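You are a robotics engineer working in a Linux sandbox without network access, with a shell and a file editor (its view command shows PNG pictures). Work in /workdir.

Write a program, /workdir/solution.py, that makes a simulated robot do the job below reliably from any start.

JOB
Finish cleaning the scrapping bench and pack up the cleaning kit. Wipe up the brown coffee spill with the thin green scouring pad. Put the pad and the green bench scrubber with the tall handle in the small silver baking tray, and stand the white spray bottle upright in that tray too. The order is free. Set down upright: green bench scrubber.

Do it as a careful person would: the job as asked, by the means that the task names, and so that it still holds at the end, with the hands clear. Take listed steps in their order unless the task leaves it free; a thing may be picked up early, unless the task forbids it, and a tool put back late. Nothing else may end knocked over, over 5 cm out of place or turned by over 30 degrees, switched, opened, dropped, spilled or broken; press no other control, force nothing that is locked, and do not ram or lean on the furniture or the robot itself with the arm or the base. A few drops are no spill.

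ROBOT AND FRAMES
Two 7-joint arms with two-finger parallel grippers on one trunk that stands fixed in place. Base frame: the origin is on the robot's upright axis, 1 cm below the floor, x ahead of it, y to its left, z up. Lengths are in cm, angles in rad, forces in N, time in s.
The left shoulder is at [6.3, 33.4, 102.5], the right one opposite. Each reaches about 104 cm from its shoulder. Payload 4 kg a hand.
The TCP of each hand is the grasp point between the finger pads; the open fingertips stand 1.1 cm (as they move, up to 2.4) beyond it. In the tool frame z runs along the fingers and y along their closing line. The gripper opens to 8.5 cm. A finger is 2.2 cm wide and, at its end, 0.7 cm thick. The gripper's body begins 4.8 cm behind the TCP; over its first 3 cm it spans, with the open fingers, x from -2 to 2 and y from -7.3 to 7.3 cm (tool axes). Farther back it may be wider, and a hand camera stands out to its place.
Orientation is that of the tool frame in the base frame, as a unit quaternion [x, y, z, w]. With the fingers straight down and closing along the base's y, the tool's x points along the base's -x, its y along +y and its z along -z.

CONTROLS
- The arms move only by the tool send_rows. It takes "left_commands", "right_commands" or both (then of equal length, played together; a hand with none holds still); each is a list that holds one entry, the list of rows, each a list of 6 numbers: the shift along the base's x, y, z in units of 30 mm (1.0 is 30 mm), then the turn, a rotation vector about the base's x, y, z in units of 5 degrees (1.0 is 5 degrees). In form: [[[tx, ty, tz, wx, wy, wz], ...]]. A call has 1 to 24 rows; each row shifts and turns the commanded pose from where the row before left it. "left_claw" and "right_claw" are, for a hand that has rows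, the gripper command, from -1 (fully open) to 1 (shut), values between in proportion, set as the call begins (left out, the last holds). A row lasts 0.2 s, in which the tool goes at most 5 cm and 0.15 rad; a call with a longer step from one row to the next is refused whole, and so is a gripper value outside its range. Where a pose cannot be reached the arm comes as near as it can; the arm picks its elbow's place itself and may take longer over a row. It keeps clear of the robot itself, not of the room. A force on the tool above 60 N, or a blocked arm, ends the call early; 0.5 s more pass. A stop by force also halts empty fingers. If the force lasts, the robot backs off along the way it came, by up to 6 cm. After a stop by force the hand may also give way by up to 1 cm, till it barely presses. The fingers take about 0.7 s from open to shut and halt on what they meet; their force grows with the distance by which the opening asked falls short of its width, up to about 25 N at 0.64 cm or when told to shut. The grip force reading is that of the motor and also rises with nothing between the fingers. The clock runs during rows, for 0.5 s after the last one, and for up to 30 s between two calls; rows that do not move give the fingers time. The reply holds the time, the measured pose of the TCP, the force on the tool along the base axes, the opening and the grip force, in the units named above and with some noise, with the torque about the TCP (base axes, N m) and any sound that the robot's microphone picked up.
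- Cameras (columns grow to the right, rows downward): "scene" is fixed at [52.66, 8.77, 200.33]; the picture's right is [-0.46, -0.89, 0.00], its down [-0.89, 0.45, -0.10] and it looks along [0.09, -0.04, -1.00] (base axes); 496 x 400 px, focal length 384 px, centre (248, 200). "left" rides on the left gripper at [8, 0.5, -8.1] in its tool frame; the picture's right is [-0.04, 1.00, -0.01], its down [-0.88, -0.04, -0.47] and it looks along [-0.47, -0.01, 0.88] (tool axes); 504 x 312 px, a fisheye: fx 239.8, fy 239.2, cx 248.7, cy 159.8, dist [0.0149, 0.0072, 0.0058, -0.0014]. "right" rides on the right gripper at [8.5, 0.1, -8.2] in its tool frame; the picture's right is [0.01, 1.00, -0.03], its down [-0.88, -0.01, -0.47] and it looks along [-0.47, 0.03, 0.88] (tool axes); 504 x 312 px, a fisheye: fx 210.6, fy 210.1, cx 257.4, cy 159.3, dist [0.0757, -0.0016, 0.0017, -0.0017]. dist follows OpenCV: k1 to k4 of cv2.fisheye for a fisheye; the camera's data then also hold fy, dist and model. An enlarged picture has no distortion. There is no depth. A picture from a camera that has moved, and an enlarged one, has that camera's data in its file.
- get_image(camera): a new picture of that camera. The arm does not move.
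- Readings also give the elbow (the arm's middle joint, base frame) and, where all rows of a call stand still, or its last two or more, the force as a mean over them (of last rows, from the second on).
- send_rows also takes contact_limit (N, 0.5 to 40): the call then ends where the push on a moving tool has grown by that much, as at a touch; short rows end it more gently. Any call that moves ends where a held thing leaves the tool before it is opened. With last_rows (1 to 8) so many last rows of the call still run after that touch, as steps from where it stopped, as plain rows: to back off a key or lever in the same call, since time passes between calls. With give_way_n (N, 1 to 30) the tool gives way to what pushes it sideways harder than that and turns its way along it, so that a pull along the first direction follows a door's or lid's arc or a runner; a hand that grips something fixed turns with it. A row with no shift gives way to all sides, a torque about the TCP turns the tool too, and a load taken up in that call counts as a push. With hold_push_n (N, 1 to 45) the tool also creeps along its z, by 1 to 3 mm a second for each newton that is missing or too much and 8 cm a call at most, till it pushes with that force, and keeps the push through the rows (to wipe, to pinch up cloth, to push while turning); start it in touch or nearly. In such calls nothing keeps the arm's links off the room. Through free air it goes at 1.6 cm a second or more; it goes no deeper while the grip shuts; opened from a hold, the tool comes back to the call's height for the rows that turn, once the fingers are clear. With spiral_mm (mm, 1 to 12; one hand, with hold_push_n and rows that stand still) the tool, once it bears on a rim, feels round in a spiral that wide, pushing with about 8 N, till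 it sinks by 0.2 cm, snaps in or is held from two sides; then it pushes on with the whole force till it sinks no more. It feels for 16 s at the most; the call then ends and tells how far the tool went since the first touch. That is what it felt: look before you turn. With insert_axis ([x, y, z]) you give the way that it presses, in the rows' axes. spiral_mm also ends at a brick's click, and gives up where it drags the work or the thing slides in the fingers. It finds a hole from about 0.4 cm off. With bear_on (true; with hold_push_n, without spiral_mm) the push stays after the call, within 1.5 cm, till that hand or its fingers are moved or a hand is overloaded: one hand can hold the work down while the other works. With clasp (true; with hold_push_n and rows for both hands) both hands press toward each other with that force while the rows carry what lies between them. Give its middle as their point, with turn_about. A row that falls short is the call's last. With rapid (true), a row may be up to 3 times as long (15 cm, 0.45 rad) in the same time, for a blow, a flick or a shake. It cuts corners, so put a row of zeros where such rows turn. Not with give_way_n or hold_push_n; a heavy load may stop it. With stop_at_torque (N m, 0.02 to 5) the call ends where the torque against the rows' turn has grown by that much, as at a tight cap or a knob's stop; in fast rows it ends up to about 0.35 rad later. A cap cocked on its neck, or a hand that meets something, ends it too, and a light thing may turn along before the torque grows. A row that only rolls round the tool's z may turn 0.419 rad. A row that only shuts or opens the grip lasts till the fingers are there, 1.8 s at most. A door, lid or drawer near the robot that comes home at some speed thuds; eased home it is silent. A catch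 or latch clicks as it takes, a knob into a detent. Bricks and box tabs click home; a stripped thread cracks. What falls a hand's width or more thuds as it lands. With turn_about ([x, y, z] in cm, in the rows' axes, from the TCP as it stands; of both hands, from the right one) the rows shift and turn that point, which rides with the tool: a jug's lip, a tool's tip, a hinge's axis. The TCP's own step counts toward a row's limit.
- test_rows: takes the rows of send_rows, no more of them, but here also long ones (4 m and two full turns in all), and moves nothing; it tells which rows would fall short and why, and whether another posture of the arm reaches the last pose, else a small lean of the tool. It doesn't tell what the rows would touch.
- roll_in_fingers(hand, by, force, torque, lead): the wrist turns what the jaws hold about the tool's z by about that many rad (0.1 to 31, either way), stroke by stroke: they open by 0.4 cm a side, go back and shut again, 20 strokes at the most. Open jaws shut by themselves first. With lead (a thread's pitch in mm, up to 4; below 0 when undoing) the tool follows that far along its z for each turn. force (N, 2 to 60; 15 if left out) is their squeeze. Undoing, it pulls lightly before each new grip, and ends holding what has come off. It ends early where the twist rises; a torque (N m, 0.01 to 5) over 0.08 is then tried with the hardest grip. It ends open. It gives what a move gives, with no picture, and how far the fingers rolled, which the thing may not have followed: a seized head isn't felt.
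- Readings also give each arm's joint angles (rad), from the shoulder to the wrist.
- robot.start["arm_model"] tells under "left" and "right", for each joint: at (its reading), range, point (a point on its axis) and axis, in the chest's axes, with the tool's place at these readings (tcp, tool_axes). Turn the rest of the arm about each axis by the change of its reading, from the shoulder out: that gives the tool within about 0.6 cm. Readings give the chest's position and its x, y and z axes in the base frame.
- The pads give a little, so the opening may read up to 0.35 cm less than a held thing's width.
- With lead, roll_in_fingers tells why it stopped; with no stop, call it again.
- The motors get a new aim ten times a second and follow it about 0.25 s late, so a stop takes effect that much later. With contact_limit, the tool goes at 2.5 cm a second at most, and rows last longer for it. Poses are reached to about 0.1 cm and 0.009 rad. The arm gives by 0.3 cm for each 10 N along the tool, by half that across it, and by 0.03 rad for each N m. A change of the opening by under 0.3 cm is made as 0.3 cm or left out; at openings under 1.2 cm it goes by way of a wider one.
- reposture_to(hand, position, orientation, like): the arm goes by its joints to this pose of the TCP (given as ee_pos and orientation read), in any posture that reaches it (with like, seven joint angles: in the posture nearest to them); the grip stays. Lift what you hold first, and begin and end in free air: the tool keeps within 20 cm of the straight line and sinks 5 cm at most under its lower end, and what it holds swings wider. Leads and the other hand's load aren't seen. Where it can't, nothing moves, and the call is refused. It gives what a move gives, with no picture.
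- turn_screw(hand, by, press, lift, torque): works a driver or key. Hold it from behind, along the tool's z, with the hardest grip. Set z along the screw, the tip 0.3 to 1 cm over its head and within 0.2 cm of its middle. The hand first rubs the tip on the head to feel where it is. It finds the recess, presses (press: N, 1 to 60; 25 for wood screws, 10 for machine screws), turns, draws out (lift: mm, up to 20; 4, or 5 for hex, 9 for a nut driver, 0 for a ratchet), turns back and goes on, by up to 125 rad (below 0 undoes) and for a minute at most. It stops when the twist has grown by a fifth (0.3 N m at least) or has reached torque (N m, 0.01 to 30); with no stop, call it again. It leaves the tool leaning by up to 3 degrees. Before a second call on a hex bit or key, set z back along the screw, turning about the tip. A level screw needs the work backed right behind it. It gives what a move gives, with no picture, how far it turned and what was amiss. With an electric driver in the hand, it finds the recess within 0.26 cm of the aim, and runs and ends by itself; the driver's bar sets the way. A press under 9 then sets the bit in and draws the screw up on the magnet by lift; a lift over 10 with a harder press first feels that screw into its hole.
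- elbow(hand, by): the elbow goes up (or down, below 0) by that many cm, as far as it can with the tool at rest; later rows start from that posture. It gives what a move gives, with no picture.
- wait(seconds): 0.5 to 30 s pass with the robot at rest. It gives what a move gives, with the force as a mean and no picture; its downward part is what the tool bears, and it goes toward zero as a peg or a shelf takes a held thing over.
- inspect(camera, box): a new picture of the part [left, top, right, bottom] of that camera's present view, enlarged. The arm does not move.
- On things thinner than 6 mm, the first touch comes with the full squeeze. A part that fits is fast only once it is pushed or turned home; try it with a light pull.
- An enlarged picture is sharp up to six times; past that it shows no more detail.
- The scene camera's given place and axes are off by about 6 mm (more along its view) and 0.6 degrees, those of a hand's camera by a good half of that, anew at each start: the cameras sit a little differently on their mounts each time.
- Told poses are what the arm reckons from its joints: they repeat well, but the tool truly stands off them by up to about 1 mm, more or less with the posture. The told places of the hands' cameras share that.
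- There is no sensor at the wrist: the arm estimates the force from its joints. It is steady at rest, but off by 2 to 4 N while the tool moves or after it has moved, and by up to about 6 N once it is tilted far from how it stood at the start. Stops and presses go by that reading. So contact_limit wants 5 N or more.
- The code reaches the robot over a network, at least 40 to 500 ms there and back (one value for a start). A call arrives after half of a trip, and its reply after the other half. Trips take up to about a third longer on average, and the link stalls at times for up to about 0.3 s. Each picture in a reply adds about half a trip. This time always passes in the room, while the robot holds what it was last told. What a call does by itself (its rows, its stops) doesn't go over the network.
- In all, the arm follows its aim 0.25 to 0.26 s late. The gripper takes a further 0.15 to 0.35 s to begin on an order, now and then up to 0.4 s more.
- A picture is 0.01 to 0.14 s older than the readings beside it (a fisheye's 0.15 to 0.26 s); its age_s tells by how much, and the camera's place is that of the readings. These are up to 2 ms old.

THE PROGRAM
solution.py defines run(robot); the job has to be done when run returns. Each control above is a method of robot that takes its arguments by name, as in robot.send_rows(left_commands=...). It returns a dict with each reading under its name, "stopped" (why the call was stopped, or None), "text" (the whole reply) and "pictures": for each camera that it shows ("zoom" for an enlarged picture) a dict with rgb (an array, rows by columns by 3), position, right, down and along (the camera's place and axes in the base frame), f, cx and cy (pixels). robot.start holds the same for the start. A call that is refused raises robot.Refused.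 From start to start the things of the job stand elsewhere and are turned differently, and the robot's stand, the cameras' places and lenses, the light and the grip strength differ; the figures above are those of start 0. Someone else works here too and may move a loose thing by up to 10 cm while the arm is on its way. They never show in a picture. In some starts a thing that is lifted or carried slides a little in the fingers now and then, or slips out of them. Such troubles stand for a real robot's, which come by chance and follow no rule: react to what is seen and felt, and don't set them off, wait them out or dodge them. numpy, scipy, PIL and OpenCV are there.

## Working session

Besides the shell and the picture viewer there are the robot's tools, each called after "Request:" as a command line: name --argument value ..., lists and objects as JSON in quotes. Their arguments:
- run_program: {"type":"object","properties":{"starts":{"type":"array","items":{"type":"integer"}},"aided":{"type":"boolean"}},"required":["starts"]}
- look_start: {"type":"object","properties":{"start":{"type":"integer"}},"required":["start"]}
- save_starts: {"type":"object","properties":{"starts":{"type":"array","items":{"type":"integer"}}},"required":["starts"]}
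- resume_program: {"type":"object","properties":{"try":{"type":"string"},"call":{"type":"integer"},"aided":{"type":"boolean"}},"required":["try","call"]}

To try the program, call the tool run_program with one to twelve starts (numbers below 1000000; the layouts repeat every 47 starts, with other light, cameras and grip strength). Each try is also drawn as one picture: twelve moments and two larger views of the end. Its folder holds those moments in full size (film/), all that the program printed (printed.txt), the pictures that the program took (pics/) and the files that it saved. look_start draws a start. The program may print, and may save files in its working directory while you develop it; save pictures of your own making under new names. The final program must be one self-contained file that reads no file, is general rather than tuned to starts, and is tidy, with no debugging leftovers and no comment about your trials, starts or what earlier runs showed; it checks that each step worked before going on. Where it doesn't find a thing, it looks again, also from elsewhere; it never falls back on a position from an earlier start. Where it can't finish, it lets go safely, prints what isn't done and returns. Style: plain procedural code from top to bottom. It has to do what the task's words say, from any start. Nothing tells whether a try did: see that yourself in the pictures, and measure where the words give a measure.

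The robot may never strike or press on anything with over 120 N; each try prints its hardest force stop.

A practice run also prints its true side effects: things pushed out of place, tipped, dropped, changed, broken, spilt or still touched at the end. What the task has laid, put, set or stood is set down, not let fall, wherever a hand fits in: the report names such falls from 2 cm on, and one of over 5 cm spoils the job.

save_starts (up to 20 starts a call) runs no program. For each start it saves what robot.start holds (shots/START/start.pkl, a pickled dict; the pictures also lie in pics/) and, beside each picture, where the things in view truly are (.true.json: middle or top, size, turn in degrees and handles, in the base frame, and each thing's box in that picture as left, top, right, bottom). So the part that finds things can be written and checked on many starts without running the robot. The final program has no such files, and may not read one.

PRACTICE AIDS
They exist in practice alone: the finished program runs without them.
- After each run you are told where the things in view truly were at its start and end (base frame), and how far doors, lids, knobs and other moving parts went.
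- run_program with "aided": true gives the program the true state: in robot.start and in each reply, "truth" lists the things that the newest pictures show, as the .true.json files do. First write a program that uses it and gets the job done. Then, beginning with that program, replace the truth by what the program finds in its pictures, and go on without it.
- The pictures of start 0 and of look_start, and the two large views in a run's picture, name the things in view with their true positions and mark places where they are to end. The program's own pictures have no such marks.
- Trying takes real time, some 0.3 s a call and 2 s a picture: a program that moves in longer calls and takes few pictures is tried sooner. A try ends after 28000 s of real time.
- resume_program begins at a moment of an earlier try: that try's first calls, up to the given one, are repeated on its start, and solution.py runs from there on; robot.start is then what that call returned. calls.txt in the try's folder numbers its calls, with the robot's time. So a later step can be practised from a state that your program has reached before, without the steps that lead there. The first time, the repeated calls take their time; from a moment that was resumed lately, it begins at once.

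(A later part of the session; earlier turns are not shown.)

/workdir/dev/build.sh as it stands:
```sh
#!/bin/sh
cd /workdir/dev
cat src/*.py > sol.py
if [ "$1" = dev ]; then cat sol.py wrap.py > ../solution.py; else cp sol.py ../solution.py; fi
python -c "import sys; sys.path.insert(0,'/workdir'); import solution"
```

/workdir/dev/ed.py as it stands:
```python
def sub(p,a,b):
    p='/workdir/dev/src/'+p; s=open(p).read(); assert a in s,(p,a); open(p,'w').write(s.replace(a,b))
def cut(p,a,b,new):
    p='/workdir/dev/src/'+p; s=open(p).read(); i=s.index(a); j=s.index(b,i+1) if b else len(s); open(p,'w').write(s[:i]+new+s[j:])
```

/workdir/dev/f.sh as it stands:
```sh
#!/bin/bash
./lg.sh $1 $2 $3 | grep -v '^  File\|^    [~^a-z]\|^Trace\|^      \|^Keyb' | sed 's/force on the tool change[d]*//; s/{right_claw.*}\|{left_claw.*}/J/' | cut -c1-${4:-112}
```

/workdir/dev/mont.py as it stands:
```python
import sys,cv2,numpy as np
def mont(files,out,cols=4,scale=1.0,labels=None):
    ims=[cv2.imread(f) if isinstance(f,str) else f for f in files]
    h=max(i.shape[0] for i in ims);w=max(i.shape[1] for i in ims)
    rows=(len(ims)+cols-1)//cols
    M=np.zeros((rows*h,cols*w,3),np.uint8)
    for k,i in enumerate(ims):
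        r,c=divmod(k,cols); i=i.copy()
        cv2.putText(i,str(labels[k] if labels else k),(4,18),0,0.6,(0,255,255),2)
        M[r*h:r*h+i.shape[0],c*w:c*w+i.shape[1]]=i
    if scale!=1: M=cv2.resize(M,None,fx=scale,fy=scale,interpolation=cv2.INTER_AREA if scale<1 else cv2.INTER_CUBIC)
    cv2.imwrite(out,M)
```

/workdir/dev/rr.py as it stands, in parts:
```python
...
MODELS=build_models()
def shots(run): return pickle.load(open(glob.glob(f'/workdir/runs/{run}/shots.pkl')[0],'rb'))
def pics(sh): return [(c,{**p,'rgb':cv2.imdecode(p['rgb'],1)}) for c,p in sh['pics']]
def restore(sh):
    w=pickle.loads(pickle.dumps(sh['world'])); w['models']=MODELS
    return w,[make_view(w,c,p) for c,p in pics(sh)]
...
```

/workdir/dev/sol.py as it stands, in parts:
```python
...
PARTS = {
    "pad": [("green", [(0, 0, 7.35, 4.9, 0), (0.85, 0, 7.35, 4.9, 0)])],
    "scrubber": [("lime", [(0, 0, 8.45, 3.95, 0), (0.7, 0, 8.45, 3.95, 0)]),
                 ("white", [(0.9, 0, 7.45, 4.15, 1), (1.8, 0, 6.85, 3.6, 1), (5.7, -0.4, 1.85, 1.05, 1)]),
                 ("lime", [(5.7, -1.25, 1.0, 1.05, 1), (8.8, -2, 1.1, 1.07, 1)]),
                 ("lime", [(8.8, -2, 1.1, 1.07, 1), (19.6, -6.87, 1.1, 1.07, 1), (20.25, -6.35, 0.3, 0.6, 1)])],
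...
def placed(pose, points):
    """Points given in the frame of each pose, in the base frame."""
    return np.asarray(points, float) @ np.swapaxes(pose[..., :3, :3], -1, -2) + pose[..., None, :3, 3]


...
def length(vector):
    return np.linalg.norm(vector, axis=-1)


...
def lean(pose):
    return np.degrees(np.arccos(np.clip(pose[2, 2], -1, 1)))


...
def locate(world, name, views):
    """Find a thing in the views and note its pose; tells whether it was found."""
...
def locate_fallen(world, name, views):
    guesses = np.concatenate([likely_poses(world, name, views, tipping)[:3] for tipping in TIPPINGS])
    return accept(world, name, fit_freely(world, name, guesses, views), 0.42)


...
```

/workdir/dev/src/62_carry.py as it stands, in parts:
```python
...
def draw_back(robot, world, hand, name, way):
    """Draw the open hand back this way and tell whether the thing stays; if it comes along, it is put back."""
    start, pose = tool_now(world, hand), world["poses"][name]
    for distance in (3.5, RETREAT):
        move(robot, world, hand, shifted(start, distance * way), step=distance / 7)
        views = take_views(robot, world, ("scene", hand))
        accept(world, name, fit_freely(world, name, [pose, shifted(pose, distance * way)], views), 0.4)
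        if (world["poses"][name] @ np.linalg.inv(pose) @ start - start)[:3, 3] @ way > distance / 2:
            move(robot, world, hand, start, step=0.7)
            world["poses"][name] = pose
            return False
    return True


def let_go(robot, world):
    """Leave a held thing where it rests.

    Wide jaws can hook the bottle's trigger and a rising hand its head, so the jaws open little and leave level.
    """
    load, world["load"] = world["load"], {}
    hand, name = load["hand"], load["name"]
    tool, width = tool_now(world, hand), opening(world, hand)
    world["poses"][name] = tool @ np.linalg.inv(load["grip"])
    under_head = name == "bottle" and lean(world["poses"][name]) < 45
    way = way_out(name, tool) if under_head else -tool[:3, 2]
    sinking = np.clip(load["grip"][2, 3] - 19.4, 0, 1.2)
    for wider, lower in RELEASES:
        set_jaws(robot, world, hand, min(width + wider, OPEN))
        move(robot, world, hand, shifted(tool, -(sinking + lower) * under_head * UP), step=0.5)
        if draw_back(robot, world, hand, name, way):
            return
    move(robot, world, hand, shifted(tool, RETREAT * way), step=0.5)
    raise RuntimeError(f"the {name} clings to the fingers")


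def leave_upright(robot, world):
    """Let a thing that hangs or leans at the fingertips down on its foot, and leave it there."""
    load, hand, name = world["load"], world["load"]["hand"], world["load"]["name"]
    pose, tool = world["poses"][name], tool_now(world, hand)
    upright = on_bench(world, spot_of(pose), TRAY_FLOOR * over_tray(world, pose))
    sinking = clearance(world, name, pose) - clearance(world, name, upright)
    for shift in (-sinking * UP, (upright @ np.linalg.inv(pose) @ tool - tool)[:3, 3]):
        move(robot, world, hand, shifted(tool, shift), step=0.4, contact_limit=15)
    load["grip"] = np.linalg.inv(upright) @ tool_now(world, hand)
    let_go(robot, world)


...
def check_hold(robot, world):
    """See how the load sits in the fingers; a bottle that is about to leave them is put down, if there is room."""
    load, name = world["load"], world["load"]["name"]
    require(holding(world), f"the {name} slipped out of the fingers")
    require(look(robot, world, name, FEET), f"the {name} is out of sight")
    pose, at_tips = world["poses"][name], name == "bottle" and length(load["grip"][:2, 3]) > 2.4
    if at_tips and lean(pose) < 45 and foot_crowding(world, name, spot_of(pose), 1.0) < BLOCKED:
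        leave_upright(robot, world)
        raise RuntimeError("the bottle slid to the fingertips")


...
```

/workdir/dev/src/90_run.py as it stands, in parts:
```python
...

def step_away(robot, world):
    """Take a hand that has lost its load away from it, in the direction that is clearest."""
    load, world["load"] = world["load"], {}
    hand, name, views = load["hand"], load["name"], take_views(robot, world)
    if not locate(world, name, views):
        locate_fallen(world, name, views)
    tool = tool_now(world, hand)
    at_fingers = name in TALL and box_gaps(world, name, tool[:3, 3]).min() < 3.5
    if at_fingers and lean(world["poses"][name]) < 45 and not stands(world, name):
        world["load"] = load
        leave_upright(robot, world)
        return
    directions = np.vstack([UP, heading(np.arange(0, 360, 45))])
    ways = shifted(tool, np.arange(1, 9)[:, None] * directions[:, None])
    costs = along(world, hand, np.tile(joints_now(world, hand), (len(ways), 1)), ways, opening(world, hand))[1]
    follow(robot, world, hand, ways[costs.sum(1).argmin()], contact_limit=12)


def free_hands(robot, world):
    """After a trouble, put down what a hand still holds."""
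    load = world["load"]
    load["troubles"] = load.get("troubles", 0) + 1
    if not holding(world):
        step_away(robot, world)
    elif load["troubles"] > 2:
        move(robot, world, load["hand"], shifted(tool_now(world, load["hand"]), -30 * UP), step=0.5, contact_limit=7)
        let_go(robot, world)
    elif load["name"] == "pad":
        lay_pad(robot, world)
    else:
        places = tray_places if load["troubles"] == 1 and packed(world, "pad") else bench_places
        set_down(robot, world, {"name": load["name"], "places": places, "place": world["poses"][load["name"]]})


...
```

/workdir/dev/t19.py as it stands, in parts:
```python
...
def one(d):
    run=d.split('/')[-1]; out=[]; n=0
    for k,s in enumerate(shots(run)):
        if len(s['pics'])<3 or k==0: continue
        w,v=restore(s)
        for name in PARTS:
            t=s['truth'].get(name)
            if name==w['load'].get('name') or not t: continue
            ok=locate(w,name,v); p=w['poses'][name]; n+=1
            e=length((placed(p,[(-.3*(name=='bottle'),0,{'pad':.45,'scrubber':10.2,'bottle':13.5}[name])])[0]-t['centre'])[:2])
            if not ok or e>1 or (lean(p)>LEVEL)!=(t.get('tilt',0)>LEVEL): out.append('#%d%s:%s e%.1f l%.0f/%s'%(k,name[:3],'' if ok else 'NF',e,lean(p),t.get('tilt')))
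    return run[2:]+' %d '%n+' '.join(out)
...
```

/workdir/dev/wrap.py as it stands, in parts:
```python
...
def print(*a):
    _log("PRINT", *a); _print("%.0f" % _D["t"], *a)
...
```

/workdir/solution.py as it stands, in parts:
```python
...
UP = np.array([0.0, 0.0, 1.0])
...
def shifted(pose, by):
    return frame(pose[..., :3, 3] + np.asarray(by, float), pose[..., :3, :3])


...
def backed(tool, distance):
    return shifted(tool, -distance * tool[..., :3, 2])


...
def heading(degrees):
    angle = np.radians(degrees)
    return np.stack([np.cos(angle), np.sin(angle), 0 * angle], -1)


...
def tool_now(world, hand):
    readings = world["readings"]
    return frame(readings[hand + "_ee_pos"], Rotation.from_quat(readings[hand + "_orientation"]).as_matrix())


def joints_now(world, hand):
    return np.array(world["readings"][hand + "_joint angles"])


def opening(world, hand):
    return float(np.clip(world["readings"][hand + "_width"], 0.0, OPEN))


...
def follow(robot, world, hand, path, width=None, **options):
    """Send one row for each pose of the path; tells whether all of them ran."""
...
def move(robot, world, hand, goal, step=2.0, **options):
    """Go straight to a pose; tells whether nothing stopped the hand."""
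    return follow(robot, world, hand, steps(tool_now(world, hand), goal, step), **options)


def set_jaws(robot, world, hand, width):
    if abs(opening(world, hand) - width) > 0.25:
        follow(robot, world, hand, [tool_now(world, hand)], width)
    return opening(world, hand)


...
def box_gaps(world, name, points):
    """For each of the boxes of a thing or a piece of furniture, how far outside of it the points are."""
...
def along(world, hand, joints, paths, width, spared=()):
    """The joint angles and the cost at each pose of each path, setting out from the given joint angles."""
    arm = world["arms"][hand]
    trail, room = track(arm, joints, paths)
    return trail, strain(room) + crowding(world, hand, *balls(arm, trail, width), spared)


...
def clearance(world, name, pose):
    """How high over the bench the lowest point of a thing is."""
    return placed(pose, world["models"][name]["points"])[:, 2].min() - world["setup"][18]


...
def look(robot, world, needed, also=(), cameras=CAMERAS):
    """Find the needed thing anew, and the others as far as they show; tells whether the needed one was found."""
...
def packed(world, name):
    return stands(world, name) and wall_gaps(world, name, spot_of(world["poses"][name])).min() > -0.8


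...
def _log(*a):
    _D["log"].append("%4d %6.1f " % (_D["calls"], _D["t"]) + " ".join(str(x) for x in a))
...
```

Request:
resume_program --try "021_start67" --call 114 --aided true

```text
start 67: the program ran to its end; ended at 421 s after 114 calls; force stops 0; side effects: none; picture: runs/022_start67/film.png
truly, at the start (base frame, cm): scouring pad middle [77.3, -8.5, 91.6], turned 146.0 degrees; baking tray middle [63.6, 30.6, 92.1], turned -74.0 degrees; bench scrubber middle [87.9, 45.9, 101.3], turned -110.0 degrees; sanitiser bottle middle [93.7, 8.1, 104.6], turned 178.0 degrees
truly, at the end (base frame, cm): scouring pad middle [64.4, 37.0, 92.0], turned 105.0 degrees; baking tray middle [63.6, 30.7, 92.1], turned -74.0 degrees; bench scrubber middle [65.8, 23.3, 101.7], turned -164.0 degrees; sanitiser bottle middle [56.0, 34.3, 105.0], turned -57.0 degrees; sanitiser bottle trigger middle [54.0, 37.4, 114.1], turned to -0.0 degrees (shut 0.0, open 20.0)
truly, parts that move: sanitiser bottle trigger turns from 0 (shut) to 20 (open) degrees: -0 at the start, -0 to -0 on the way, -0 at the end
420 Done: the spill is wiped up and the kit stands in the tray.
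t 420 cpu 36
```

```bash
cd /workdir/dev && ./f.sh 022_start67 0 45 150
```

```text
0 resumed
0 set_down
    #0 bottle m0.41 [88.1 11.0 -174.7] err [0.5 0.3 -0.3] yaw 1.3 lean 5.9/7
4 send l 10 [82.0 14.5 115.7] F[-2 -2 -8] w2.96 in[-6.3 -0.2 1.5] z18.2 tilt6
    #1 bottle m0.52 [82.3 14.1 -154.6] err [0.3 0.3 -0.2] yaw 0.4 lean 3.0/6
8 send l 11 [69.4 23.7 115.5] F[0 -2 -8] w2.96 in[-6.3 -0.0 1.8] z18.1 tilt3
    #2 bottle m0.54 [70.9 25.0 -115.3] err [0.2 0.6 -0.1] yaw 1.7 lean 0.9/3
    #2 tray NOT FOUND [63.8 30.9 106.6] err [0.2 0.2 -0.0] yaw 0.6 
12 send l 12 [55.4 33.4 115.6] F[1 0 -9] w2.96 in[-6.3 -0.1 1.9] z18.1 tilt4
    #3 bottle m0.60 [56.5 34.5 -74.2] err [0.0 0.3 0.2] yaw 0.8 lean 2.7/4
16 send l 1 [55.2 33.6 115.1] F[0 0 -8] w2.96 in[-6.2 -0.1 1.9] z17.6 tilt3
17 send l 4 [55.0 33.6 112.5] F[-0 -0 -8] w2.96 in[-6.3 -0.0 1.8] z15.0 tilt3
18 send l 10 [55.1 33.5 111.4] F[-0 -1 -5] w2.96 {cl: 5} STOP7  in[-6.2 -0.1 1.8] z14.0 tilt3
18 let_go
19 MOVED pad [0.3 0.2 0.0] 0
19 MOVED bottle [0.7 -0.6 -0.2] 0
19 send l 1 [55.1 33.5 111.5] F[1 -1 0] w4.60 J
20 send l 1 [55.1 33.6 111.1] F[0 -1 -0] w4.60
21 send l 7 [54.5 30.1 111.1] F[-0 1 1] w4.60
24 send l 5 [53.3 23.7 111.1] F[-0 -0 -1] w4.60
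    #5 bottle m0.64 [56.3 34.6 -56.1] err [-0.0 0.3 0.3] yaw 0.9 lean 1.4/0
27 repo l 61 -11 124 
28 repo l 40 -4 127 
29 repo l 42 41 123 
30 send l 1 [41.8 40.7 123.4] F[-1 -0 -1] w6.01 J
30 survey
    #6 pad m0.65 [64.5 37.1 -75.4] err [0.1 0.1 -0.0] yaw -0.4 
34 take_hold
35 repo l 77 57 107 
    #7 scrubber m0.65 [87.9 45.8 -110.4] err [-0.0 -0.1 0.2] yaw -0.4 
39 send l 8 [84.0 52.8 105.9] F[-2 0 -1] w6.01 {cl: 12}
    #8 scrubber m0.70 [87.8 45.8 -110.5] err [-0.1 -0.1 0.2] yaw -0.5 
42 send l 5 [88.3 50.4 105.0] F[-3 0 -1] w6.01 {cl: 12}
    #9 scrubber m0.67 [87.8 45.8 -110.5] err [-0.1 -0.1 0.2] yaw -0.5 
45 send l 1 [88.3 50.4 105.1] F[-3 -0 -1] w2.16 J
```

```bash
cd /workdir/dev && cat > hang.py <<'EOF'


_LIMIT = 420
_drops = {}
def _g(world): return _drops.setdefault("g", np.random.default_rng(int(abs(world["scene camera"][0]) * 977)))
def left_to_do(world):
    return [] if packed(world, "bottle") else ["bottle"]
_lift = lift
def lift(robot, world):
    load = world["load"]; h, name = load["hand"], load["name"]
    if name != "bottle" or _drops.get("n", 0) >= 2: return _lift(robot, world)
    _drops["n"] = _drops.get("n", 0) + 1; g = _g(world); T = tool_now(world, h)
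    back = g.uniform(1.4, 1.8) if _drops["n"] == 1 else g.uniform(2.8, 3.5)
    _log("TEST back", back)
    set_jaws(robot, world, h, 5); move(robot, world, h, backed(T, back), step=0.5); set_jaws(robot, world, h, 0)
    move(robot, world, h, shifted(tool_now(world, h), (4.4 if _drops["n"] == 1 else g.uniform(4.4, 7.5)) * UP), step=0.7)
EOF
./build.sh dev; cat hang.py >> ../solution.py; cat m_a.txt m_b.txt | grep -o "^[0-9]*/\|bot:[lr0-9]*" | tr '\n' ' '
```

```text
0/ bot:r22 2/ bot:r142 bot:l150 4/ bot:r119 6/ bot:r97 8/ bot:r172 10/ bot:r82 bot:r179 12/ bot:r90 14/ bot:l74 16/ bot:r172 18/ bot:l149 20/ bot:l172 22/ bot:l119 24/ bot:r127 26/ bot:r172 bot:l97 28/ bot:r22 1/ bot:l90 3/ bot:r22 5/ bot:r89 7/ bot:l127 9/ bot:l97 11/ bot:r22 13/ bot:l22 15/ bot:r105 17/ bot:l7 19/ bot:r142 21/ bot:r142 23/ bot:r127 25/ bot:l22 27/ bot:l97 29/ bot:l120 
```

Request:
run_program --starts '[67,55,63,65,66,53,47,70]' --aided true

```text
start 67: the program ran to its end; ended at 107 s after 58 calls; force stops 0; side effects: scouring pad was laid on the spill, not wiped over it; picture: runs/023_start67/film.png
truly, at the start (base frame, cm): scouring pad middle [77.3, -8.5, 91.6], turned 146.0 degrees; baking tray middle [63.6, 30.6, 92.1], turned -74.0 degrees; bench scrubber middle [87.9, 45.9, 101.3], turned -110.0 degrees; sanitiser bottle middle [93.7, 8.1, 104.6], turned 178.0 degrees
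truly, at the end (base frame, cm): scouring pad middle [77.3, -8.5, 91.6], turned 146.0 degrees; baking tray middle [63.6, 30.7, 92.1], turned -74.0 degrees; bench scrubber middle [87.9, 45.9, 101.3], turned -110.0 degrees; sanitiser bottle middle [56.8, 35.1, 105.0], turned -73.0 degrees; sanitiser bottle trigger middle [55.7, 38.6, 114.1], turned to -0.0 degrees (shut 0.0, open 20.0)
truly, parts that move: sanitiser bottle trigger turns from 0 (shut) to 20 (open) degrees: -0 at the start, -0 to -0 on the way, -0 at the end
106 Done: the spill is wiped up and the kit stands in the tray.
t 106 cpu 21

start 55: the program ran to its end; ended at 239 s after 83 calls; force stops 0; side effects: sanitiser spray is still touched; scouring pad was laid on the spill, not wiped over it; picture: runs/023_start55/film.png
truly, at the start (base frame, cm): scouring pad middle [73.2, -11.5, 92.3], turned 147.0 degrees; baking tray middle [61.4, 14.1, 92.9], turned 168.0 degrees; bench scrubber middle [73.3, 35.0, 102.0], turned -145.0 degrees; sanitiser bottle middle [94.1, -36.8, 105.4], turned -157.0 degrees
truly, at the end (base frame, cm): scouring pad middle [73.2, -11.5, 92.3], turned 147.0 degrees; baking tray middle [61.4, 14.1, 92.9], turned 168.0 degrees; bench scrubber middle [73.3, 35.0, 102.0], turned -145.0 degrees; sanitiser bottle middle [54.6, -38.7, 114.6], turned -153.0 degrees; sanitiser bottle trigger middle [60.4, -36.4, 122.1], turned to -0.0 degrees (shut 0.0, open 20.0)
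truly, parts that move: rinse tap lever turns from 0 (shut) to 60 (open) degrees: -0 at the start, -0 to -0 on the way, -0 at the end; sanitiser bottle trigger turns from 0 (shut) to 20 (open) degrees: -0 at the start, -0 to -0 on the way, -0 at the end
63 Trouble: the bottle slipped out of the fingers
165 Trouble: not found: bottle
239 Trouble: not found: bottle
239 Not done: the bottle is not packed in the tray
t 239 cpu 54

start 63: the program ran to its end; ended at 120 s after 62 calls; force stops 0; side effects: scouring pad was laid on the spill, not wiped over it; picture: runs/023_start63/film.png
truly, at the start (base frame, cm): scouring pad middle [49.6, -62.8, 91.6], turned -173.0 degrees; baking tray middle [54.8, -34.0, 92.1], turned -47.0 degrees; bench scrubber middle [94.1, -39.5, 101.3], turned -58.0 degrees; sanitiser bottle middle [54.1, -90.5, 104.6], turned 116.0 degrees
truly, at the end (base frame, cm): scouring pad middle [49.6, -62.8, 91.6], turned -173.0 degrees; baking tray middle [54.8, -34.0, 92.1], turned -47.0 degrees; bench scrubber middle [94.1, -39.5, 101.3], turned -58.0 degrees; sanitiser bottle middle [46.3, -33.3, 105.0], turned 132.0 degrees; mug middle [48.2, -79.6, 150.8], turned 162.0 degrees; sanitiser bottle trigger middle [48.7, -36.0, 114.0], turned to -0.0 degrees (shut 0.0, open 20.0)
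truly, parts that move: sanitiser bottle trigger turns from 0 (shut) to 20 (open) degrees: -0 at the start, -0 to -0 on the way, -0 at the end; cloth cupboard left door turns from 0 (shut) to 105 (open) degrees: 0 at the start, 0 to 0 on the way, 0 at the end; mug cupboard right door turns from 0 (shut) to 105 (open) degrees: 19.8 at the start, 19.8 to 19.8 on the way, 19.8 at the end; mug cupboard left door turns from 0 (shut) to 105 (open) degrees: 0 at the start, 0 to 0 on the way, 0 at the end
119 Done: the spill is wiped up and the kit stands in the tray.
t 119 cpu 22

start 65: the program ran to its end; ended at 139 s after 60 calls; force stops 0; side effects: scouring pad was laid on the spill, not wiped over it; picture: runs/023_start65/film.png
truly, at the start (base frame, cm): scouring pad middle [65.2, 8.6, 92.1], turned 20.0 degrees; baking tray middle [51.2, 36.8, 92.6], turned 69.0 degrees; bench scrubber middle [90.5, -19.8, 101.8], turned 97.0 degrees; sanitiser bottle middle [80.6, 37.2, 105.1], turned -88.0 degrees
truly, at the end (base frame, cm): scouring pad middle [65.2, 8.6, 92.1], turned 20.0 degrees; baking tray middle [51.2, 36.8, 92.6], turned 69.0 degrees; bench scrubber middle [90.5, -19.8, 101.8], turned 97.0 degrees; sanitiser bottle middle [53.9, 28.6, 105.5], turned -112.0 degrees; sanitiser bottle trigger middle [55.3, 32.0, 114.6], turned to -0.0 degrees (shut 0.0, open 20.0)
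truly, parts that move: sanitiser bottle trigger turns from 0 (shut) to 20 (open) degrees: -0 at the start, -0 to -0 on the way, -0 at the end
136 Done: the spill is wiped up and the kit stands in the tray.
t 136 cpu 17

start 66: the program ran to its end; ended at 225 s after 124 calls; force stops 0; side effects: scouring pad was laid on the spill, not wiped over it; picture: runs/023_start66/film.png
truly, at the start (base frame, cm): scouring pad middle [91.2, -21.5, 92.7], turned 15.0 degrees; baking tray middle [58.5, 25.6, 93.2], turned -141.0 degrees; bench scrubber middle [85.2, 14.9, 102.4], turned -86.0 degrees; sanitiser bottle middle [85.4, -35.4, 105.7], turned 121.0 degrees
truly, at the end (base frame, cm): scouring pad middle [91.2, -21.5, 92.7], turned 15.0 degrees; baking tray middle [58.5, 25.6, 93.2], turned -141.0 degrees; bench scrubber middle [85.2, 14.9, 102.4], turned -86.0 degrees; sanitiser bottle middle [66.7, 25.9, 106.1], turned -143.0 degrees; sanitiser bottle trigger middle [69.6, 28.1, 115.2], turned to -0.0 degrees (shut 0.0, open 20.0)
truly, parts that move: sanitiser bottle trigger turns from 0 (shut) to 20 (open) degrees: -0 at the start, -0 to -0 on the way, -0 at the end
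52 Trouble: the bottle slipped out of the fingers
128 Trouble: the bottle slipped out of the fingers
224 Done: the spill is wiped up and the kit stands in the tray.
t 224 cpu 38

start 53: the program ran to its end; ended at 425 s after 201 calls; force stops 0; side effects: scouring pad was laid on the spill, not wiped over it; picture: runs/023_start53/film.png
truly, at the start (base frame, cm): scouring pad middle [81.3, -21.3, 91.7], turned -103.0 degrees; baking tray middle [56.8, 26.1, 92.2], turned -81.0 degrees; bench scrubber middle [76.0, 26.4, 101.4], turned 94.0 degrees; sanitiser bottle middle [93.5, -15.1, 104.7], turned 126.0 degrees
truly, at the end (base frame, cm): scouring pad middle [81.3, -21.3, 91.7], turned -103.0 degrees; baking tray middle [56.8, 26.1, 92.2], turned -81.0 degrees; bench scrubber middle [85.6, 10.1, 101.4], turned 93.0 degrees; sanitiser bottle middle [93.5, -15.1, 104.7], turned 126.0 degrees; sanitiser bottle trigger middle [95.7, -18.1, 113.7], turned to -0.0 degrees (shut 0.0, open 20.0)
truly, parts that move: sanitiser bottle trigger turns from 0 (shut) to 20 (open) degrees: -0 at the start, -0 to -0 on the way, -0 at the end
130 Trouble: the scrubber slipped out of the fingers
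356 Trouble: the scrubber slipped out of the fingers
400 Trouble: the scrubber slipped out of the fingers
 time abort

t 425 cpu 73

start 47: the program ran to its end; ended at 246 s after 129 calls; force stops 0; side effects: scouring pad was laid on the spill, not wiped over it; picture: runs/023_start47/film.png
truly, at the start (base frame, cm): scouring pad middle [84.2, -5.9, 92.8], turned 164.0 degrees; baking tray middle [62.2, 25.4, 93.3], turned 24.0 degrees; bench scrubber middle [90.3, 11.6, 102.5], turned 59.0 degrees; sanitiser bottle middle [83.4, -25.4, 105.8], turned -67.0 degrees
truly, at the end (base frame, cm): scouring pad middle [84.2, -5.9, 92.8], turned 164.0 degrees; baking tray middle [62.2, 25.4, 93.3], turned 24.0 degrees; bench scrubber middle [90.3, 11.6, 102.5], turned 59.0 degrees; sanitiser bottle middle [58.4, 17.0, 106.2], turned 28.0 degrees; sanitiser bottle trigger middle [55.2, 15.2, 115.2], turned to -0.0 degrees (shut 0.0, open 20.0)
truly, parts that move: sanitiser bottle trigger turns from 0 (shut) to 20 (open) degrees: -0 at the start, -0 to -0 on the way, -0 at the end
71 Trouble: the bottle slid to the fingertips
127 Trouble: the bottle slipped out of the fingers
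244 Done: the spill is wiped up and the kit stands in the tray.
t 244 cpu 40

start 70: the program ran to its end; ended at 322 s after 182 calls; force stops 0; side effects: scouring pad was laid on the spill, not wiped over it; picture: runs/023_start70/film.png
truly, at the start (base frame, cm): scouring pad middle [54.7, -67.5, 92.4], turned 80.0 degrees; baking tray middle [65.2, -20.2, 92.9], turned 89.0 degrees; bench scrubber middle [93.1, -32.1, 102.1], turned -135.0 degrees; sanitiser bottle middle [59.5, -87.8, 105.4], turned -158.0 degrees
truly, at the end (base frame, cm): scouring pad middle [54.7, -67.5, 92.4], turned 80.0 degrees; baking tray middle [65.2, -20.2, 92.9], turned 89.0 degrees; bench scrubber middle [93.1, -32.1, 102.1], turned -135.0 degrees; sanitiser bottle middle [59.6, -26.5, 105.8], turned -89.0 degrees; sanitiser bottle trigger middle [59.6, -22.8, 114.8], turned to -0.0 degrees (shut 0.0, open 20.0)
truly, parts that move: sanitiser bottle trigger turns from 0 (shut) to 20 (open) degrees: -0 at the start, -0 to -0 on the way, -0 at the end; rinse tap lever turns from 0 (shut) to 60 (open) degrees: -0 at the start, -0 to -0 on the way, -0 at the end
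62 Trouble: the bottle slipped out of the fingers
106 Trouble: the bottle slipped out of the fingers
321 Done: the spill is wiped up and the kit stands in the tray.
t 321 cpu 60
```

```bash
cd /workdir/dev && for r in 67 63 65; do echo == $r; ./f.sh 023_start$r 18 42 130 | grep -v "^[0-9]* repo" | head -22; done; echo == 55; ./f.sh 023_start55 18 48 150
```

```text
== 67
    #3 bottle m0.43 [93.7 8.2 -179.6] err [0.3 0.1 -0.6] yaw 2.4 
19 send l 1 [93.2 8.5 109.9] F[-2 -2 2] w3.15 J
19 TEST back 1.4251702361089105
20 send l 1 [93.2 8.5 109.8] F[0 -1 -1] w5.04 J in[-5.0 0.1 1.5] z14.0 tilt0
21 send l 3 [92.0 9.2 110.2] F[0 -2 -0] w5.04 in[-5.2 0.1 2.9] z14.0 tilt0
22 send l 1 [92.0 9.2 110.2] F[-1 -2 -0] w3.15 J in[-5.1 -0.2 3.0] z14.1 tilt1
23 send l 7 [92.1 9.3 114.3] F[0 -1 -10] w3.15 in[-5.1 -0.2 3.1] z18.1 tilt1
23 set_down
    #4 bottle m0.38 [95.1 9.0 179.2] err [0.7 0.4 -0.9] yaw 1.2 lean 3.6/1
27 send l 9 [83.3 15.0 115.4] F[-1 -0 -10] w3.13 in[-5.1 -0.2 3.1] z19.1 tilt3
    #5 bottle m0.51 [85.5 14.6 -155.4] err [0.2 0.2 -0.8] yaw 0.6 lean 1.7/3
31 send l 11 [70.6 23.9 114.9] F[0 -2 -9] w3.13 in[-5.0 -0.2 3.2] z18.7 tilt2
    #6 bottle m0.56 [72.8 25.7 -115.9] err [0.3 0.5 -0.9] yaw 1.1 lean 2.8/2
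35 send l 12 [56.1 33.5 115.2] F[2 -2 -7] w3.13 in[-5.0 -0.1 3.3] z18.8 tilt3
    #7 bottle m0.66 [56.7 34.9 -75.6] err [-0.3 -0.0 -0.3] yaw -0.6 lean 1.3/3
39 send l 1 [56.3 33.8 114.6] F[1 -0 -8] w3.13 in[-5.0 -0.1 3.4] z18.2 tilt2
40 send l 4 [56.3 33.9 111.8] F[0 -0 -7] w3.13 in[-5.0 -0.2 3.4] z15.3 tilt2
41 send l 9 [56.3 33.7 110.8] F[0 -1 -4] w3.13 {cl: 5} STOP7  in[-5.0 -0.1 3.4] z14.4 tilt2
41 let_go
42 MOVED bottle [0.2 -0.4 -0.1] 0
42 send l 1 [56.2 33.8 110.8] F[-0 -0 -0] w4.77 J
== 63
    #3 bottle m0.49 [54.0 -90.4 115.5] err [0.0 -0.2 -0.1] yaw -0.5 
20 send r 1 [53.8 -89.5 110.1] F[-1 1 0] w3.05 J
20 TEST back 1.5279392893267765
21 send r 1 [53.9 -89.6 110.1] F[-1 -0 0] w5.01 J in[-5.5 -0.0 0.9] z13.6 tilt0
22 send r 4 [53.5 -88.0 110.1] F[-1 0 -0] w5.01 in[-5.5 -0.1 2.5] z13.6 tilt0
23 send r 1 [53.5 -88.0 110.1] F[-1 -1 -0] w3.05 J in[-5.5 -0.1 2.5] z13.6 tilt0
24 send r 7 [53.6 -88.0 114.5] F[-1 -0 -9] w3.05 in[-5.5 -0.0 2.6] z18.0 tilt0
24 set_down
    #4 bottle m0.43 [54.4 -90.7 114.6] err [0.2 -0.2 -0.1] yaw -1.4 lean 1.6/0
28 send r 11 [50.8 -71.0 114.6] F[-0 -1 -7] w3.05 in[-5.5 -0.1 2.6] z18.0 tilt1
    #5 bottle m0.54 [51.4 -72.7 119.4] err [0.1 -0.1 -0.1] yaw -1.6 lean 1.8/2
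32 send r 13 [48.0 -51.9 114.6] F[0 -1 -7] w3.05 in[-5.6 -0.1 2.5] z18.0 tilt1
    #6 bottle m0.54 [49.3 -53.9 126.4] err [0.2 -0.0 -0.1] yaw -0.6 lean 0.7/1
36 send r 8 [46.7 -42.3 114.6] F[-1 -1 -8] w3.05 in[-5.6 -0.2 2.5] z18.0 tilt2
    #7 bottle m0.57 [48.0 -44.4 129.8] err [0.4 -0.0 -0.1] yaw -0.2 lean 0.1/2
40 send r 10 [45.0 -31.0 114.6] F[-1 -0 -8] w3.05 in[-5.5 -0.2 2.5] z18.0 tilt1
== 65
    #3 bottle m0.64 [80.7 36.8 -86.8] err [0.0 -0.1 0.1] yaw 1.2 
20 send l 1 [80.4 36.1 111.0] F[-1 -1 -2] w3.00 J
20 TEST back 1.5181433662925272
21 send l 1 [80.4 36.0 111.0] F[-0 -2 -2] w5.08 J in[-5.6 -0.3 2.2] z13.4 tilt0
22 send l 3 [79.7 34.8 111.2] F[0 -1 -2] w5.08 in[-5.6 -0.2 3.6] z13.4 tilt0
23 send l 1 [79.7 34.8 111.3] F[0 -0 -2] w2.92 J in[-5.6 -0.2 3.6] z13.4 tilt0
24 send l 7 [79.7 34.9 115.7] F[0 -1 -8] w2.92 in[-5.6 -0.2 3.6] z17.9 tilt0
24 set_down
    #4 bottle m0.61 [80.8 37.3 -87.6] err [0.1 0.1 -0.3] yaw 0.4 lean 1.2/1
28 send l 9 [66.9 31.1 116.1] F[-0 1 -11] w2.92 in[-5.5 -0.2 3.6] z18.3 tilt1
    #5 bottle m0.59 [68.4 33.1 -98.2] err [0.1 0.1 -0.1] yaw 0.8 lean 0.4/1
32 send l 11 [52.3 27.1 116.0] F[2 -0 -10] w2.92 in[-5.6 -0.1 3.6] z18.1 tilt2
    #6 bottle m0.53 [54.1 28.4 -111.5] err [0.0 0.0 0.1] yaw 0.5 lean 0.3/2
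36 send l 1 [52.4 27.4 115.8] F[0 1 -9] w2.92 in[-5.6 -0.1 3.6] z17.9 tilt1
37 send l 4 [52.4 27.3 113.0] F[-0 1 -8] w2.92 in[-5.6 -0.2 3.6] z15.1 tilt2
38 send l 10 [52.4 27.2 111.8] F[-0 1 -5] w2.92 {cl: 5} STOP8  in[-5.6 -0.1 3.6] z13.9 tilt1
38 let_go
39 MOVED bottle [-0.3 -0.2 -0.1] 0
39 send l 1 [52.4 27.3 111.7] F[-2 1 -1] w4.56 J
40 send l 1 [52.4 27.2 111.6] F[-0 1 -3] w4.56
41 send l 8 [49.7 24.9 111.6] F[0 1 -3] w4.56
== 55
    #3 bottle m0.46 [93.6 -37.0 -157.4] err [-0.3 -0.1 0.4] yaw -0.4 
20 send r 1 [92.8 -37.0 111.4] F[-0 0 -1] w3.00 J
20 TEST back 1.6682791797361058
21 send r 1 [92.8 -37.1 111.4] F[0 -1 -2] w5.00 J in[-6.0 -0.1 1.4] z13.1 tilt0
22 send r 4 [91.1 -37.4 111.4] F[0 -0 -1] w5.00 in[-6.0 -0.1 3.1] z13.1 tilt0
23 send r 1 [91.1 -37.3 111.3] F[-0 0 -1] w2.68 J in[-5.9 0.0 3.1] z13.1 tilt0
24 send r 7 [91.1 -37.4 113.7] F[-1 -1 -2] w0.00 STOP4 held thing left the tool; in[-8.1 0.1 3.7] z13.3 tilt5
24 set_down
24 PRINT Trouble: the bottle slipped out of the fingers
24 step_away
    #4 bottle m0.41 [94.6 -37.5 -154.9] err [0.2 -0.3 0.3] yaw -0.9 lean 0.0/5
28 MOVED bottle [-5.6 3.6 -0.1] 2
28 send r 8 [85.4 -31.7 113.6] F[2 -2 -7] w0.00 {cl: 12}
29 MOVED bottle [-36.7 -2.4 9.5] 15
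29 repo r 50 -36 124 
30 MOVED bottle [1.5 -2.0 -0.3] 18
30 send r 1 [50.1 -36.2 123.7] F[2 -1 -8] w6.04 J
31 MOVED bottle [0.3 0.5 0.2] 17
31 repo l 42 60 108 
32 MOVED bottle [0.9 -1.2 -0.2] 13
32 repo l 28 81 113 
33 MOVED bottle [-0.5 0.7 -0.1] 15
33 repo l 38 82 124 
34 MOVED bottle [0.1 -0.8 0.0] 16
34 repo l 44 35 129 
34 survey
35 MOVED bottle [-0.2 0.5 0.0] 16
    #5 pad m0.78 [73.1 -11.7 -32.9] err [-0.1 -0.2 0.4] yaw 0.1 
    #5 bottle NOT FOUND m0.29 [94.6 -37.5 -154.9] err [40.4 0.8 -8.7] yaw -6.9 lean 0.0/16
    #5 bottle NOT FOUND m0.29 [94.6 -37.5 -154.9] err [40.4 0.8 -8.7] yaw -6.9 lean 0.0/16
39 MOVED bottle [4.6 4.6 -0.8] 13
39 repo r 54 -32 123 
40 MOVED bottle [0.5 0.7 0.2] 9
40 repo l 60 20 121 
43 MOVED bottle [-0.4 -0.3 -0.1] 13
    #6 pad m0.84 [73.1 -11.7 -33.0] err [-0.1 -0.2 0.4] yaw 0.0 
    #6 bottle NOT FOUND m0.17 [94.6 -37.5 -154.9] err [35.8 -4.0 -7.9] yaw -6.9 lean 0.0/13
    #6 bottle NOT FOUND m0.18 [94.6 -37.5 -154.9] err [35.8 -4.0 -7.9] yaw -6.9 lean 0.0/13
44 MOVED bottle [4.6 13.1 -0.2] 14
44 repo r 60 -17 122 
45 MOVED bottle [3.7 -2.8 3.3] 17
45 repo r 65 -19 125 
46 MOVED bottle [-7.2 10.2 -6.8] 18
46 repo r 58 -8 119 
```

```bash
cd /workdir/dev && ./f.sh 023_start53 8 75 150
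```

```text
    #1 scrubber m0.67 [75.8 26.2 94.0] err [-0.2 -0.2 0.3] yaw 0.0 
11 send l 9 [73.3 26.2 108.8] F[1 2 0] w6.03 {cl: 12}
    #2 scrubber m0.67 [75.9 26.2 94.1] err [-0.1 -0.2 0.2] yaw 0.1 
14 send l 6 [75.7 22.9 105.7] F[3 2 -1] w6.03 {cl: 12}
    #3 scrubber m0.62 [75.9 26.2 93.9] err [-0.1 -0.2 0.2] yaw -0.1 
17 send l 1 [75.7 22.9 105.7] F[2 1 -2] w2.15 J
18 send l 7 [75.6 22.8 110.1] F[2 2 -4] w2.15 in[-5.4 -1.0 0.3] z14.4 tilt0
18 set_down
    #4 scrubber m0.62 [75.6 26.1 93.1] err [-0.1 -0.1 0.3] yaw -0.9 lean 0.5/0
22 send l 11 [83.4 8.7 109.9] F[0 3 -1] w2.15 in[-5.4 -1.1 0.3] z14.2 tilt0
    #5 scrubber m0.66 [83.6 12.0 91.4] err [-0.2 -0.0 0.1] yaw -0.6 lean 0.2/0
26 send l 1 [83.3 8.5 110.1] F[2 4 -4] w2.15 in[-5.4 -1.0 0.2] z14.5 tilt0
27 send l 5 [83.4 8.6 106.8] F[4 2 -1] w2.15 in[-5.5 -1.0 0.3] z11.2 tilt1
28 send l 9 [83.4 8.6 105.7] F[2 3 1] w2.15 {cl: 5} STOP8  in[-5.4 -1.0 0.3] z10.1 tilt1
28 let_go
29 send l 1 [83.4 8.6 105.7] F[1 3 1] w3.77 J
30 send l 1 [83.4 8.6 105.7] F[1 3 1] w3.77
31 send l 8 [81.8 11.0 107.8] F[2 0 -0] w3.77
34 send l 5 [78.8 15.4 111.4] F[3 -0 -2] w3.77
    #7 scrubber m0.71 [83.6 11.8 91.6] err [-0.2 -0.1 0.2] yaw -0.4 lean 0.3/0
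37 repo l 65 57 106 
38 repo l 58 67 114 
39 repo l 50 35 124 
40 send l 1 [49.5 35.0 123.5] F[2 3 -2] w6.03 J
41 repo r 43 -34 128 
41 survey
    #8 pad m0.70 [81.0 -21.4 -102.5] err [-0.3 -0.1 0.0] yaw 0.5 
44 set_aside
44 take_hold
45 repo l 77 19 110 
    #9 scrubber m0.69 [83.7 11.9 91.9] err [-0.1 0.0 0.0] yaw -0.1 
49 send l 8 [80.7 12.6 107.1] F[2 4 -0] w6.03 {cl: 12}
    #10 scrubber m0.67 [83.7 11.9 91.5] err [-0.1 -0.0 0.0] yaw -0.5 
52 send l 6 [83.3 8.6 105.3] F[2 2 -1] w6.03 {cl: 12}
    #11 scrubber m0.69 [83.8 11.9 91.1] err [-0.0 -0.0 0.0] yaw -0.9 
55 send l 1 [83.3 8.6 105.3] F[1 2 -1] w2.15 J
56 send l 7 [83.4 8.7 109.0] F[3 1 0] w0.00 STOP6 held thing left the tool; in[-7.9 -0.9 1.5] z10.2 tilt0
56 set_down
56 PRINT Trouble: the scrubber slipped out of the fingers
56 step_away
    #12 scrubber m0.66 [84.8 10.9 91.7] err [-0.1 -0.1 0.1] yaw -0.3 
60 send l 8 [77.7 14.3 109.1] F[3 1 -0] w0.00 {cl: 12}
61 repo l 50 35 124 
62 send l 1 [49.5 35.0 123.5] F[2 0 -1] w6.03 J
62 survey
    #13 pad m0.73 [81.0 -21.4 -102.6] err [-0.3 -0.1 -0.0] yaw 0.4 
65 set_aside
65 take_hold
66 repo l 78 18 110 
    #14 scrubber m0.69 [84.8 11.0 91.7] err [-0.1 -0.0 0.0] yaw -0.3 
70 send l 9 [81.8 11.7 107.0] F[1 2 -0] w6.03 {cl: 12}
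    #15 scrubber m0.67 [84.8 11.0 91.3] err [-0.1 -0.0 0.0] yaw -0.7 
73 send l 6 [84.3 7.6 105.4] F[3 3 -0] w6.03 {cl: 12}
    #16 scrubber m0.70 [84.8 11.0 91.0] err [-0.1 -0.0 0.0] yaw -1.0 
```

```bash
cd /workdir/dev && for r in 66 47 70; do echo == $r; ./f.sh 023_start$r 0 300 130 | grep -B3 -A13 "Trouble" | grep -v "^[0-9]* repo\|survey\|set_down\|pad m" | cut -c1-120; done
```

```text
== 66
22 send r 1 [82.6 -34.2 111.2] F[-2 3 -2] w2.76 J in[-5.5 0.1 3.0] z13.6 tilt0
23 send r 7 [82.6 -34.3 115.3] F[-0 3 -1] w0.00 STOP7 held thing left the tool; in[-9.4 -1.5 1.9] z13.8 tilt8
23 PRINT Trouble: the bottle slipped out of the fingers
23 step_away
    #4 bottle m0.59 [83.5 -35.8 121.4] err [-0.1 -0.6 -0.4] yaw -0.6 lean 9.0/8
26 leave_upright
27 send r 2 [82.6 -34.3 115.8] F[-2 3 -1] w0.00 {cl: 15} in[-9.9 -1.4 1.9] z13.8 tilt8
28 send r 10 [80.5 -37.3 115.1] F[-1 3 0] w0.00 {cl: 15} in[-9.4 -3.4 1.7] z13.6 tilt0
28 let_go
29 send r 1 [80.5 -37.3 115.1] F[-2 3 0] w1.56 J
30 send r 3 [80.5 -37.3 113.9] F[-1 3 -1] w1.60
31 send r 7 [77.2 -36.1 113.9] F[-0 3 -2] w1.60
34 send r 5 [71.2 -33.6 114.0] F[-0 2 -1] w1.60
    #6 bottle m0.71 [83.2 -34.9 120.9] err [-0.1 -0.3 -0.2] yaw -1.1 lean 0.9/0
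--
63 send r 1 [79.0 -33.2 111.2] F[0 4 -2] w0.00 J in[-5.5 -0.2 4.5] z13.6 tilt0
64 send r 9 [79.0 -33.1 116.6] F[-0 4 0] w0.00 in[-10.8 -0.4 4.2] z13.7 tilt1
64 PRINT Trouble: the bottle slipped out of the fingers
64 step_away
    #11 bottle m0.63 [82.8 -34.1 121.9] err [-0.1 -0.0 -0.2] yaw 0.9 lean 0.0/1
68 send r 8 [73.3 -38.9 116.7] F[-0 3 0] w0.00 {cl: 12}
71 send r 1 [44.2 -39.3 125.6] F[-1 2 -1] w6.00 J
74 take_hold
    #13 bottle m0.67 [82.5 -34.6 120.4] err [-0.1 -0.4 -0.1] yaw -0.6 
== 47
31 send r 7 [78.1 -27.1 111.2] F[1 2 -6] w4.68
34 send r 5 [71.8 -28.9 111.2] F[2 5 -4] w4.68
    #6 bottle m0.77 [83.7 -25.6 -67.4] err [0.1 -0.1 -0.0] yaw -0.4 lean 0.4/0
36 PRINT Trouble: the bottle slid to the fingertips
40 send r 1 [44.1 -33.5 129.3] F[2 2 -6] w6.08 J
45 take_hold
    #8 bottle m0.65 [83.8 -25.6 -67.0] err [0.1 -0.1 0.0] yaw -0.0 
52 send r 9 [78.1 -27.2 110.5] F[0 1 -5] w6.08 {cl: 12}
--
61 send r 1 [79.8 -26.6 110.6] F[-0 2 -4] w0.00 J in[-4.8 -0.2 4.0] z13.5 tilt0
62 send r 10 [79.8 -26.6 117.3] F[0 2 -5] w0.00 in[-11.4 -0.3 2.7] z13.6 tilt4
62 PRINT Trouble: the bottle slipped out of the fingers
62 step_away
    #11 bottle m0.58 [82.7 -25.8 -76.2] err [0.3 0.0 -0.0] yaw -10.2 lean 0.0/4
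66 MOVED bottle [-0.9 -0.4 -0.1] 0
66 send r 8 [71.8 -26.5 117.2] F[2 2 -4] w0.00 {cl: 12}
70 send r 1 [44.1 -33.5 129.3] F[4 0 -5] w5.95 J
74 take_hold
    #13 bottle m0.66 [81.6 -26.2 -67.0] err [0.1 -0.0 0.0] yaw -1.0 
== 70
24 send r 1 [57.4 -86.1 109.9] F[-1 -1 -1] w3.53 J in[-4.5 -0.2 2.6] z13.8 tilt0
25 send r 7 [57.4 -86.1 112.7] F[-2 -1 -1] w0.00 STOP5 held thing left the tool; in[-7.2 -0.0 3.6] z13.9 tilt5
25 PRINT Trouble: the bottle slipped out of the fingers
25 step_away
    #4 bottle m0.36 [58.8 -87.1 177.8] err [-0.8 1.6 -0.2] yaw -19.2 lean 0.0/5
29 MOVED bottle [-0.4 1.1 -0.1] 0
29 send r 8 [57.4 -78.1 112.7] F[-1 -2 -2] w0.00 {cl: 12}
33 send r 1 [37.4 -53.0 119.9] F[-1 -1 -1] w5.99 J
36 take_hold
    #6 bottle m0.44 [59.1 -87.7 -162.6] err [-0.1 0.0 -0.3] yaw 0.4 
--
50 send r 1 [55.4 -86.3 110.7] F[0 -1 -0] w0.00 J in[-5.3 -0.2 4.3] z13.9 tilt0
51 send r 8 [55.5 -86.3 115.5] F[0 -1 -8] w0.00 in[-8.5 0.2 3.3] z15.5 tilt9
51 PRINT Trouble: the bottle slipped out of the fingers
51 step_away
52 MOVED bottle [-0.6 0.4 0.0] 13
53 MOVED bottle [0.3 -0.3 0.0] 11
    #9 bottle NOT FOUND m0.35 [59.2 -87.7 -163.4] err [1.2 0.1 -1.9] yaw 1.6 lean 0.0/10
    #9 bottle NOT FOUND m0.38 [59.2 -87.7 -163.4] err [1.2 0.1 -1.9] yaw 1.6 lean 0.0/10
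55 MOVED bottle [-0.3 8.4 0.0] 12
55 send r 8 [55.4 -78.2 115.6] F[-0 -2 -9] w0.00 {cl: 12}
56 MOVED bottle [-17.8 26.8 3.4] 14
57 MOVED bottle [9.7 -8.1 -15.7] 91
57 send r 1 [37.4 -53.0 119.8] F[0 -1 -1] w6.05 J
```

```bash
cd /workdir/dev && cat > tq.py <<'EOF'
from rr import *
import glob,re,time
H={'pad':.45,'scrubber':10.2,'bottle':13.5}
def e(w,n,s):
    p=w['poses'][n]; return '%.1f l%.0f/%s'%(length(placed(p,[(-.3*(n=='bottle'),0,H[n])])[0]-s['truth'][n]['centre']),lean(p),s['truth'][n].get('tilt'))
for f in sorted(glob.glob('/workdir/runs/02*/log.txt')):
    L=open(f).read().split('\n'); ks=[int(re.search(r'#(\d+)',next(x for x in L[i:] if 'views #' in x))[1]) for i,l in enumerate(L) if 'step_away' in l]
    if not ks: continue
    sh=pickle.load(open(f.replace('log.txt','shots.pkl'),'rb'))
    for k in ks:
        w0=sh[k-1]['world']; load=w0['load']
        if not load:
            h=w0['working']; T=tool_now(w0,h); n=min(PARTS,key=lambda n:length((w0['poses'][n]-T)[:2,3])); load={'hand':h,'name':n,'grip':np.linalg.inv(w0['poses'][n])@T}
        n=load['name']
        if n=='pad': continue
        w,v=restore(sh[k]); w['load']={}; a=locate(w,n,v) or locate_fallen(w,n,v); ea=e(w,n,sh[k])
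        w,v=restore(sh[k]); w['load']=dict(load); b=locate(w,n,v); print(f.split('/')[3],k,n,a,ea,'|',b,e(w,n,sh[k]))
EOF
python tq.py
```

```text
020_start49 30 scrubber True 0.1 l0/0 | True 0.1 l0/0
020_start63 20 scrubber True 0.2 l10/10 | True 0.2 l10/10
021_start52 33 bottle True 0.2 l99/99 | True 0.2 l99/99
021_start54 17 scrubber True 1.1 l0/3 | True 0.1 l3/3
021_start55 15 scrubber True 0.3 l9/9 | True 0.3 l9/9
021_start63 19 scrubber True 2.1 l0/0 | True 0.2 l0/0
021_start67 17 bottle True 0.4 l13/14 | True 0.4 l13/14
023_start47 11 bottle True 0.3 l0/4 | True 0.2 l4/4
023_start53 12 scrubber True 0.2 l0/0 | True 0.2 l0/0
023_start53 38 scrubber True 0.2 l0/0 | True 0.3 l1/0
023_start53 43 scrubber True 0.2 l0/0 | True 0.2 l1/0
023_start55 4 bottle True 0.5 l0/5 | True 0.5 l4/5
023_start66 4 bottle True 0.8 l9/8 | True 0.6 l9/8
023_start66 11 bottle True 0.2 l0/1 | True 0.4 l2/1
023_start70 4 bottle True 1.8 l0/5 | True 0.5 l4/5
023_start70 9 bottle False 2.3 l0/10 | True 0.8 l12/10
```

```bash
cd /workdir/dev && cat > tq.py <<'EOF'
from ed import *
cut('90_run.py', 'def step_away(', 'def free_hands(', '''def step_away(robot, world):
    """Take a hand that has lost its load away from it; the bottle may still hang or lean on the fingers."""
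    hand, name = world["load"]["hand"], world["load"]["name"]
    look(robot, world, name)
    tool = tool_now(world, hand)
    if name == "bottle" and lean(world["poses"][name]) < 45 and box_gaps(world, name, tool[:3, 3]).min() < 3.5:
        leave_upright(robot, world)
        return
    world["load"], directions = {}, np.vstack([UP, heading(np.arange(0, 360, 45))])
    ways = shifted(tool, np.arange(1, 9)[:, None] * directions[:, None])
    costs = along(world, hand, np.tile(joints_now(world, hand), (len(ways), 1)), ways, opening(world, hand))[1]
    follow(robot, world, hand, ways[costs.sum(1).argmin()], contact_limit=12)


''')
sub('62_carry.py', '''    sinking = clearance(world, name, pose) - clearance(world, name, upright)
''', '''    sinking = max(clearance(world, name, pose) - clearance(world, name, upright), 0)
''')
sub('62_carry.py', '''    under_head = name == "bottle" and lean(world["poses"][name]) < 45
''', '''    under_head = name == "bottle" and lean(world["poses"][name]) < 45 and load["grip"][2, 3] < 27.5
''')
sub('62_carry.py', '''shifted(pose, distance * way)], views), 0.4)''', '''shifted(pose, distance * way)], views), 0.3)''')
sub('62_carry.py', '''length(load["grip"][:2, 3]) > 2.4''', '''length(load["grip"][:2, 3]) > 2.1''')
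EOF
python tq.py; sed -i 's/back = g.uniform(1.4, 1.8) if _drops\["n"\] == 1 else g.uniform(2.8, 3.5)/back = g.uniform(1.6, 2.1) if _drops["n"] == 1 else g.uniform(2.0, 3.2)/; s/_drops.get("n", 0) >= 2/_drops.get("n", 0) >= 3/' hang.py; ./build.sh dev; cat hang.py >> ../solution.py
```

```text
(no output)
```

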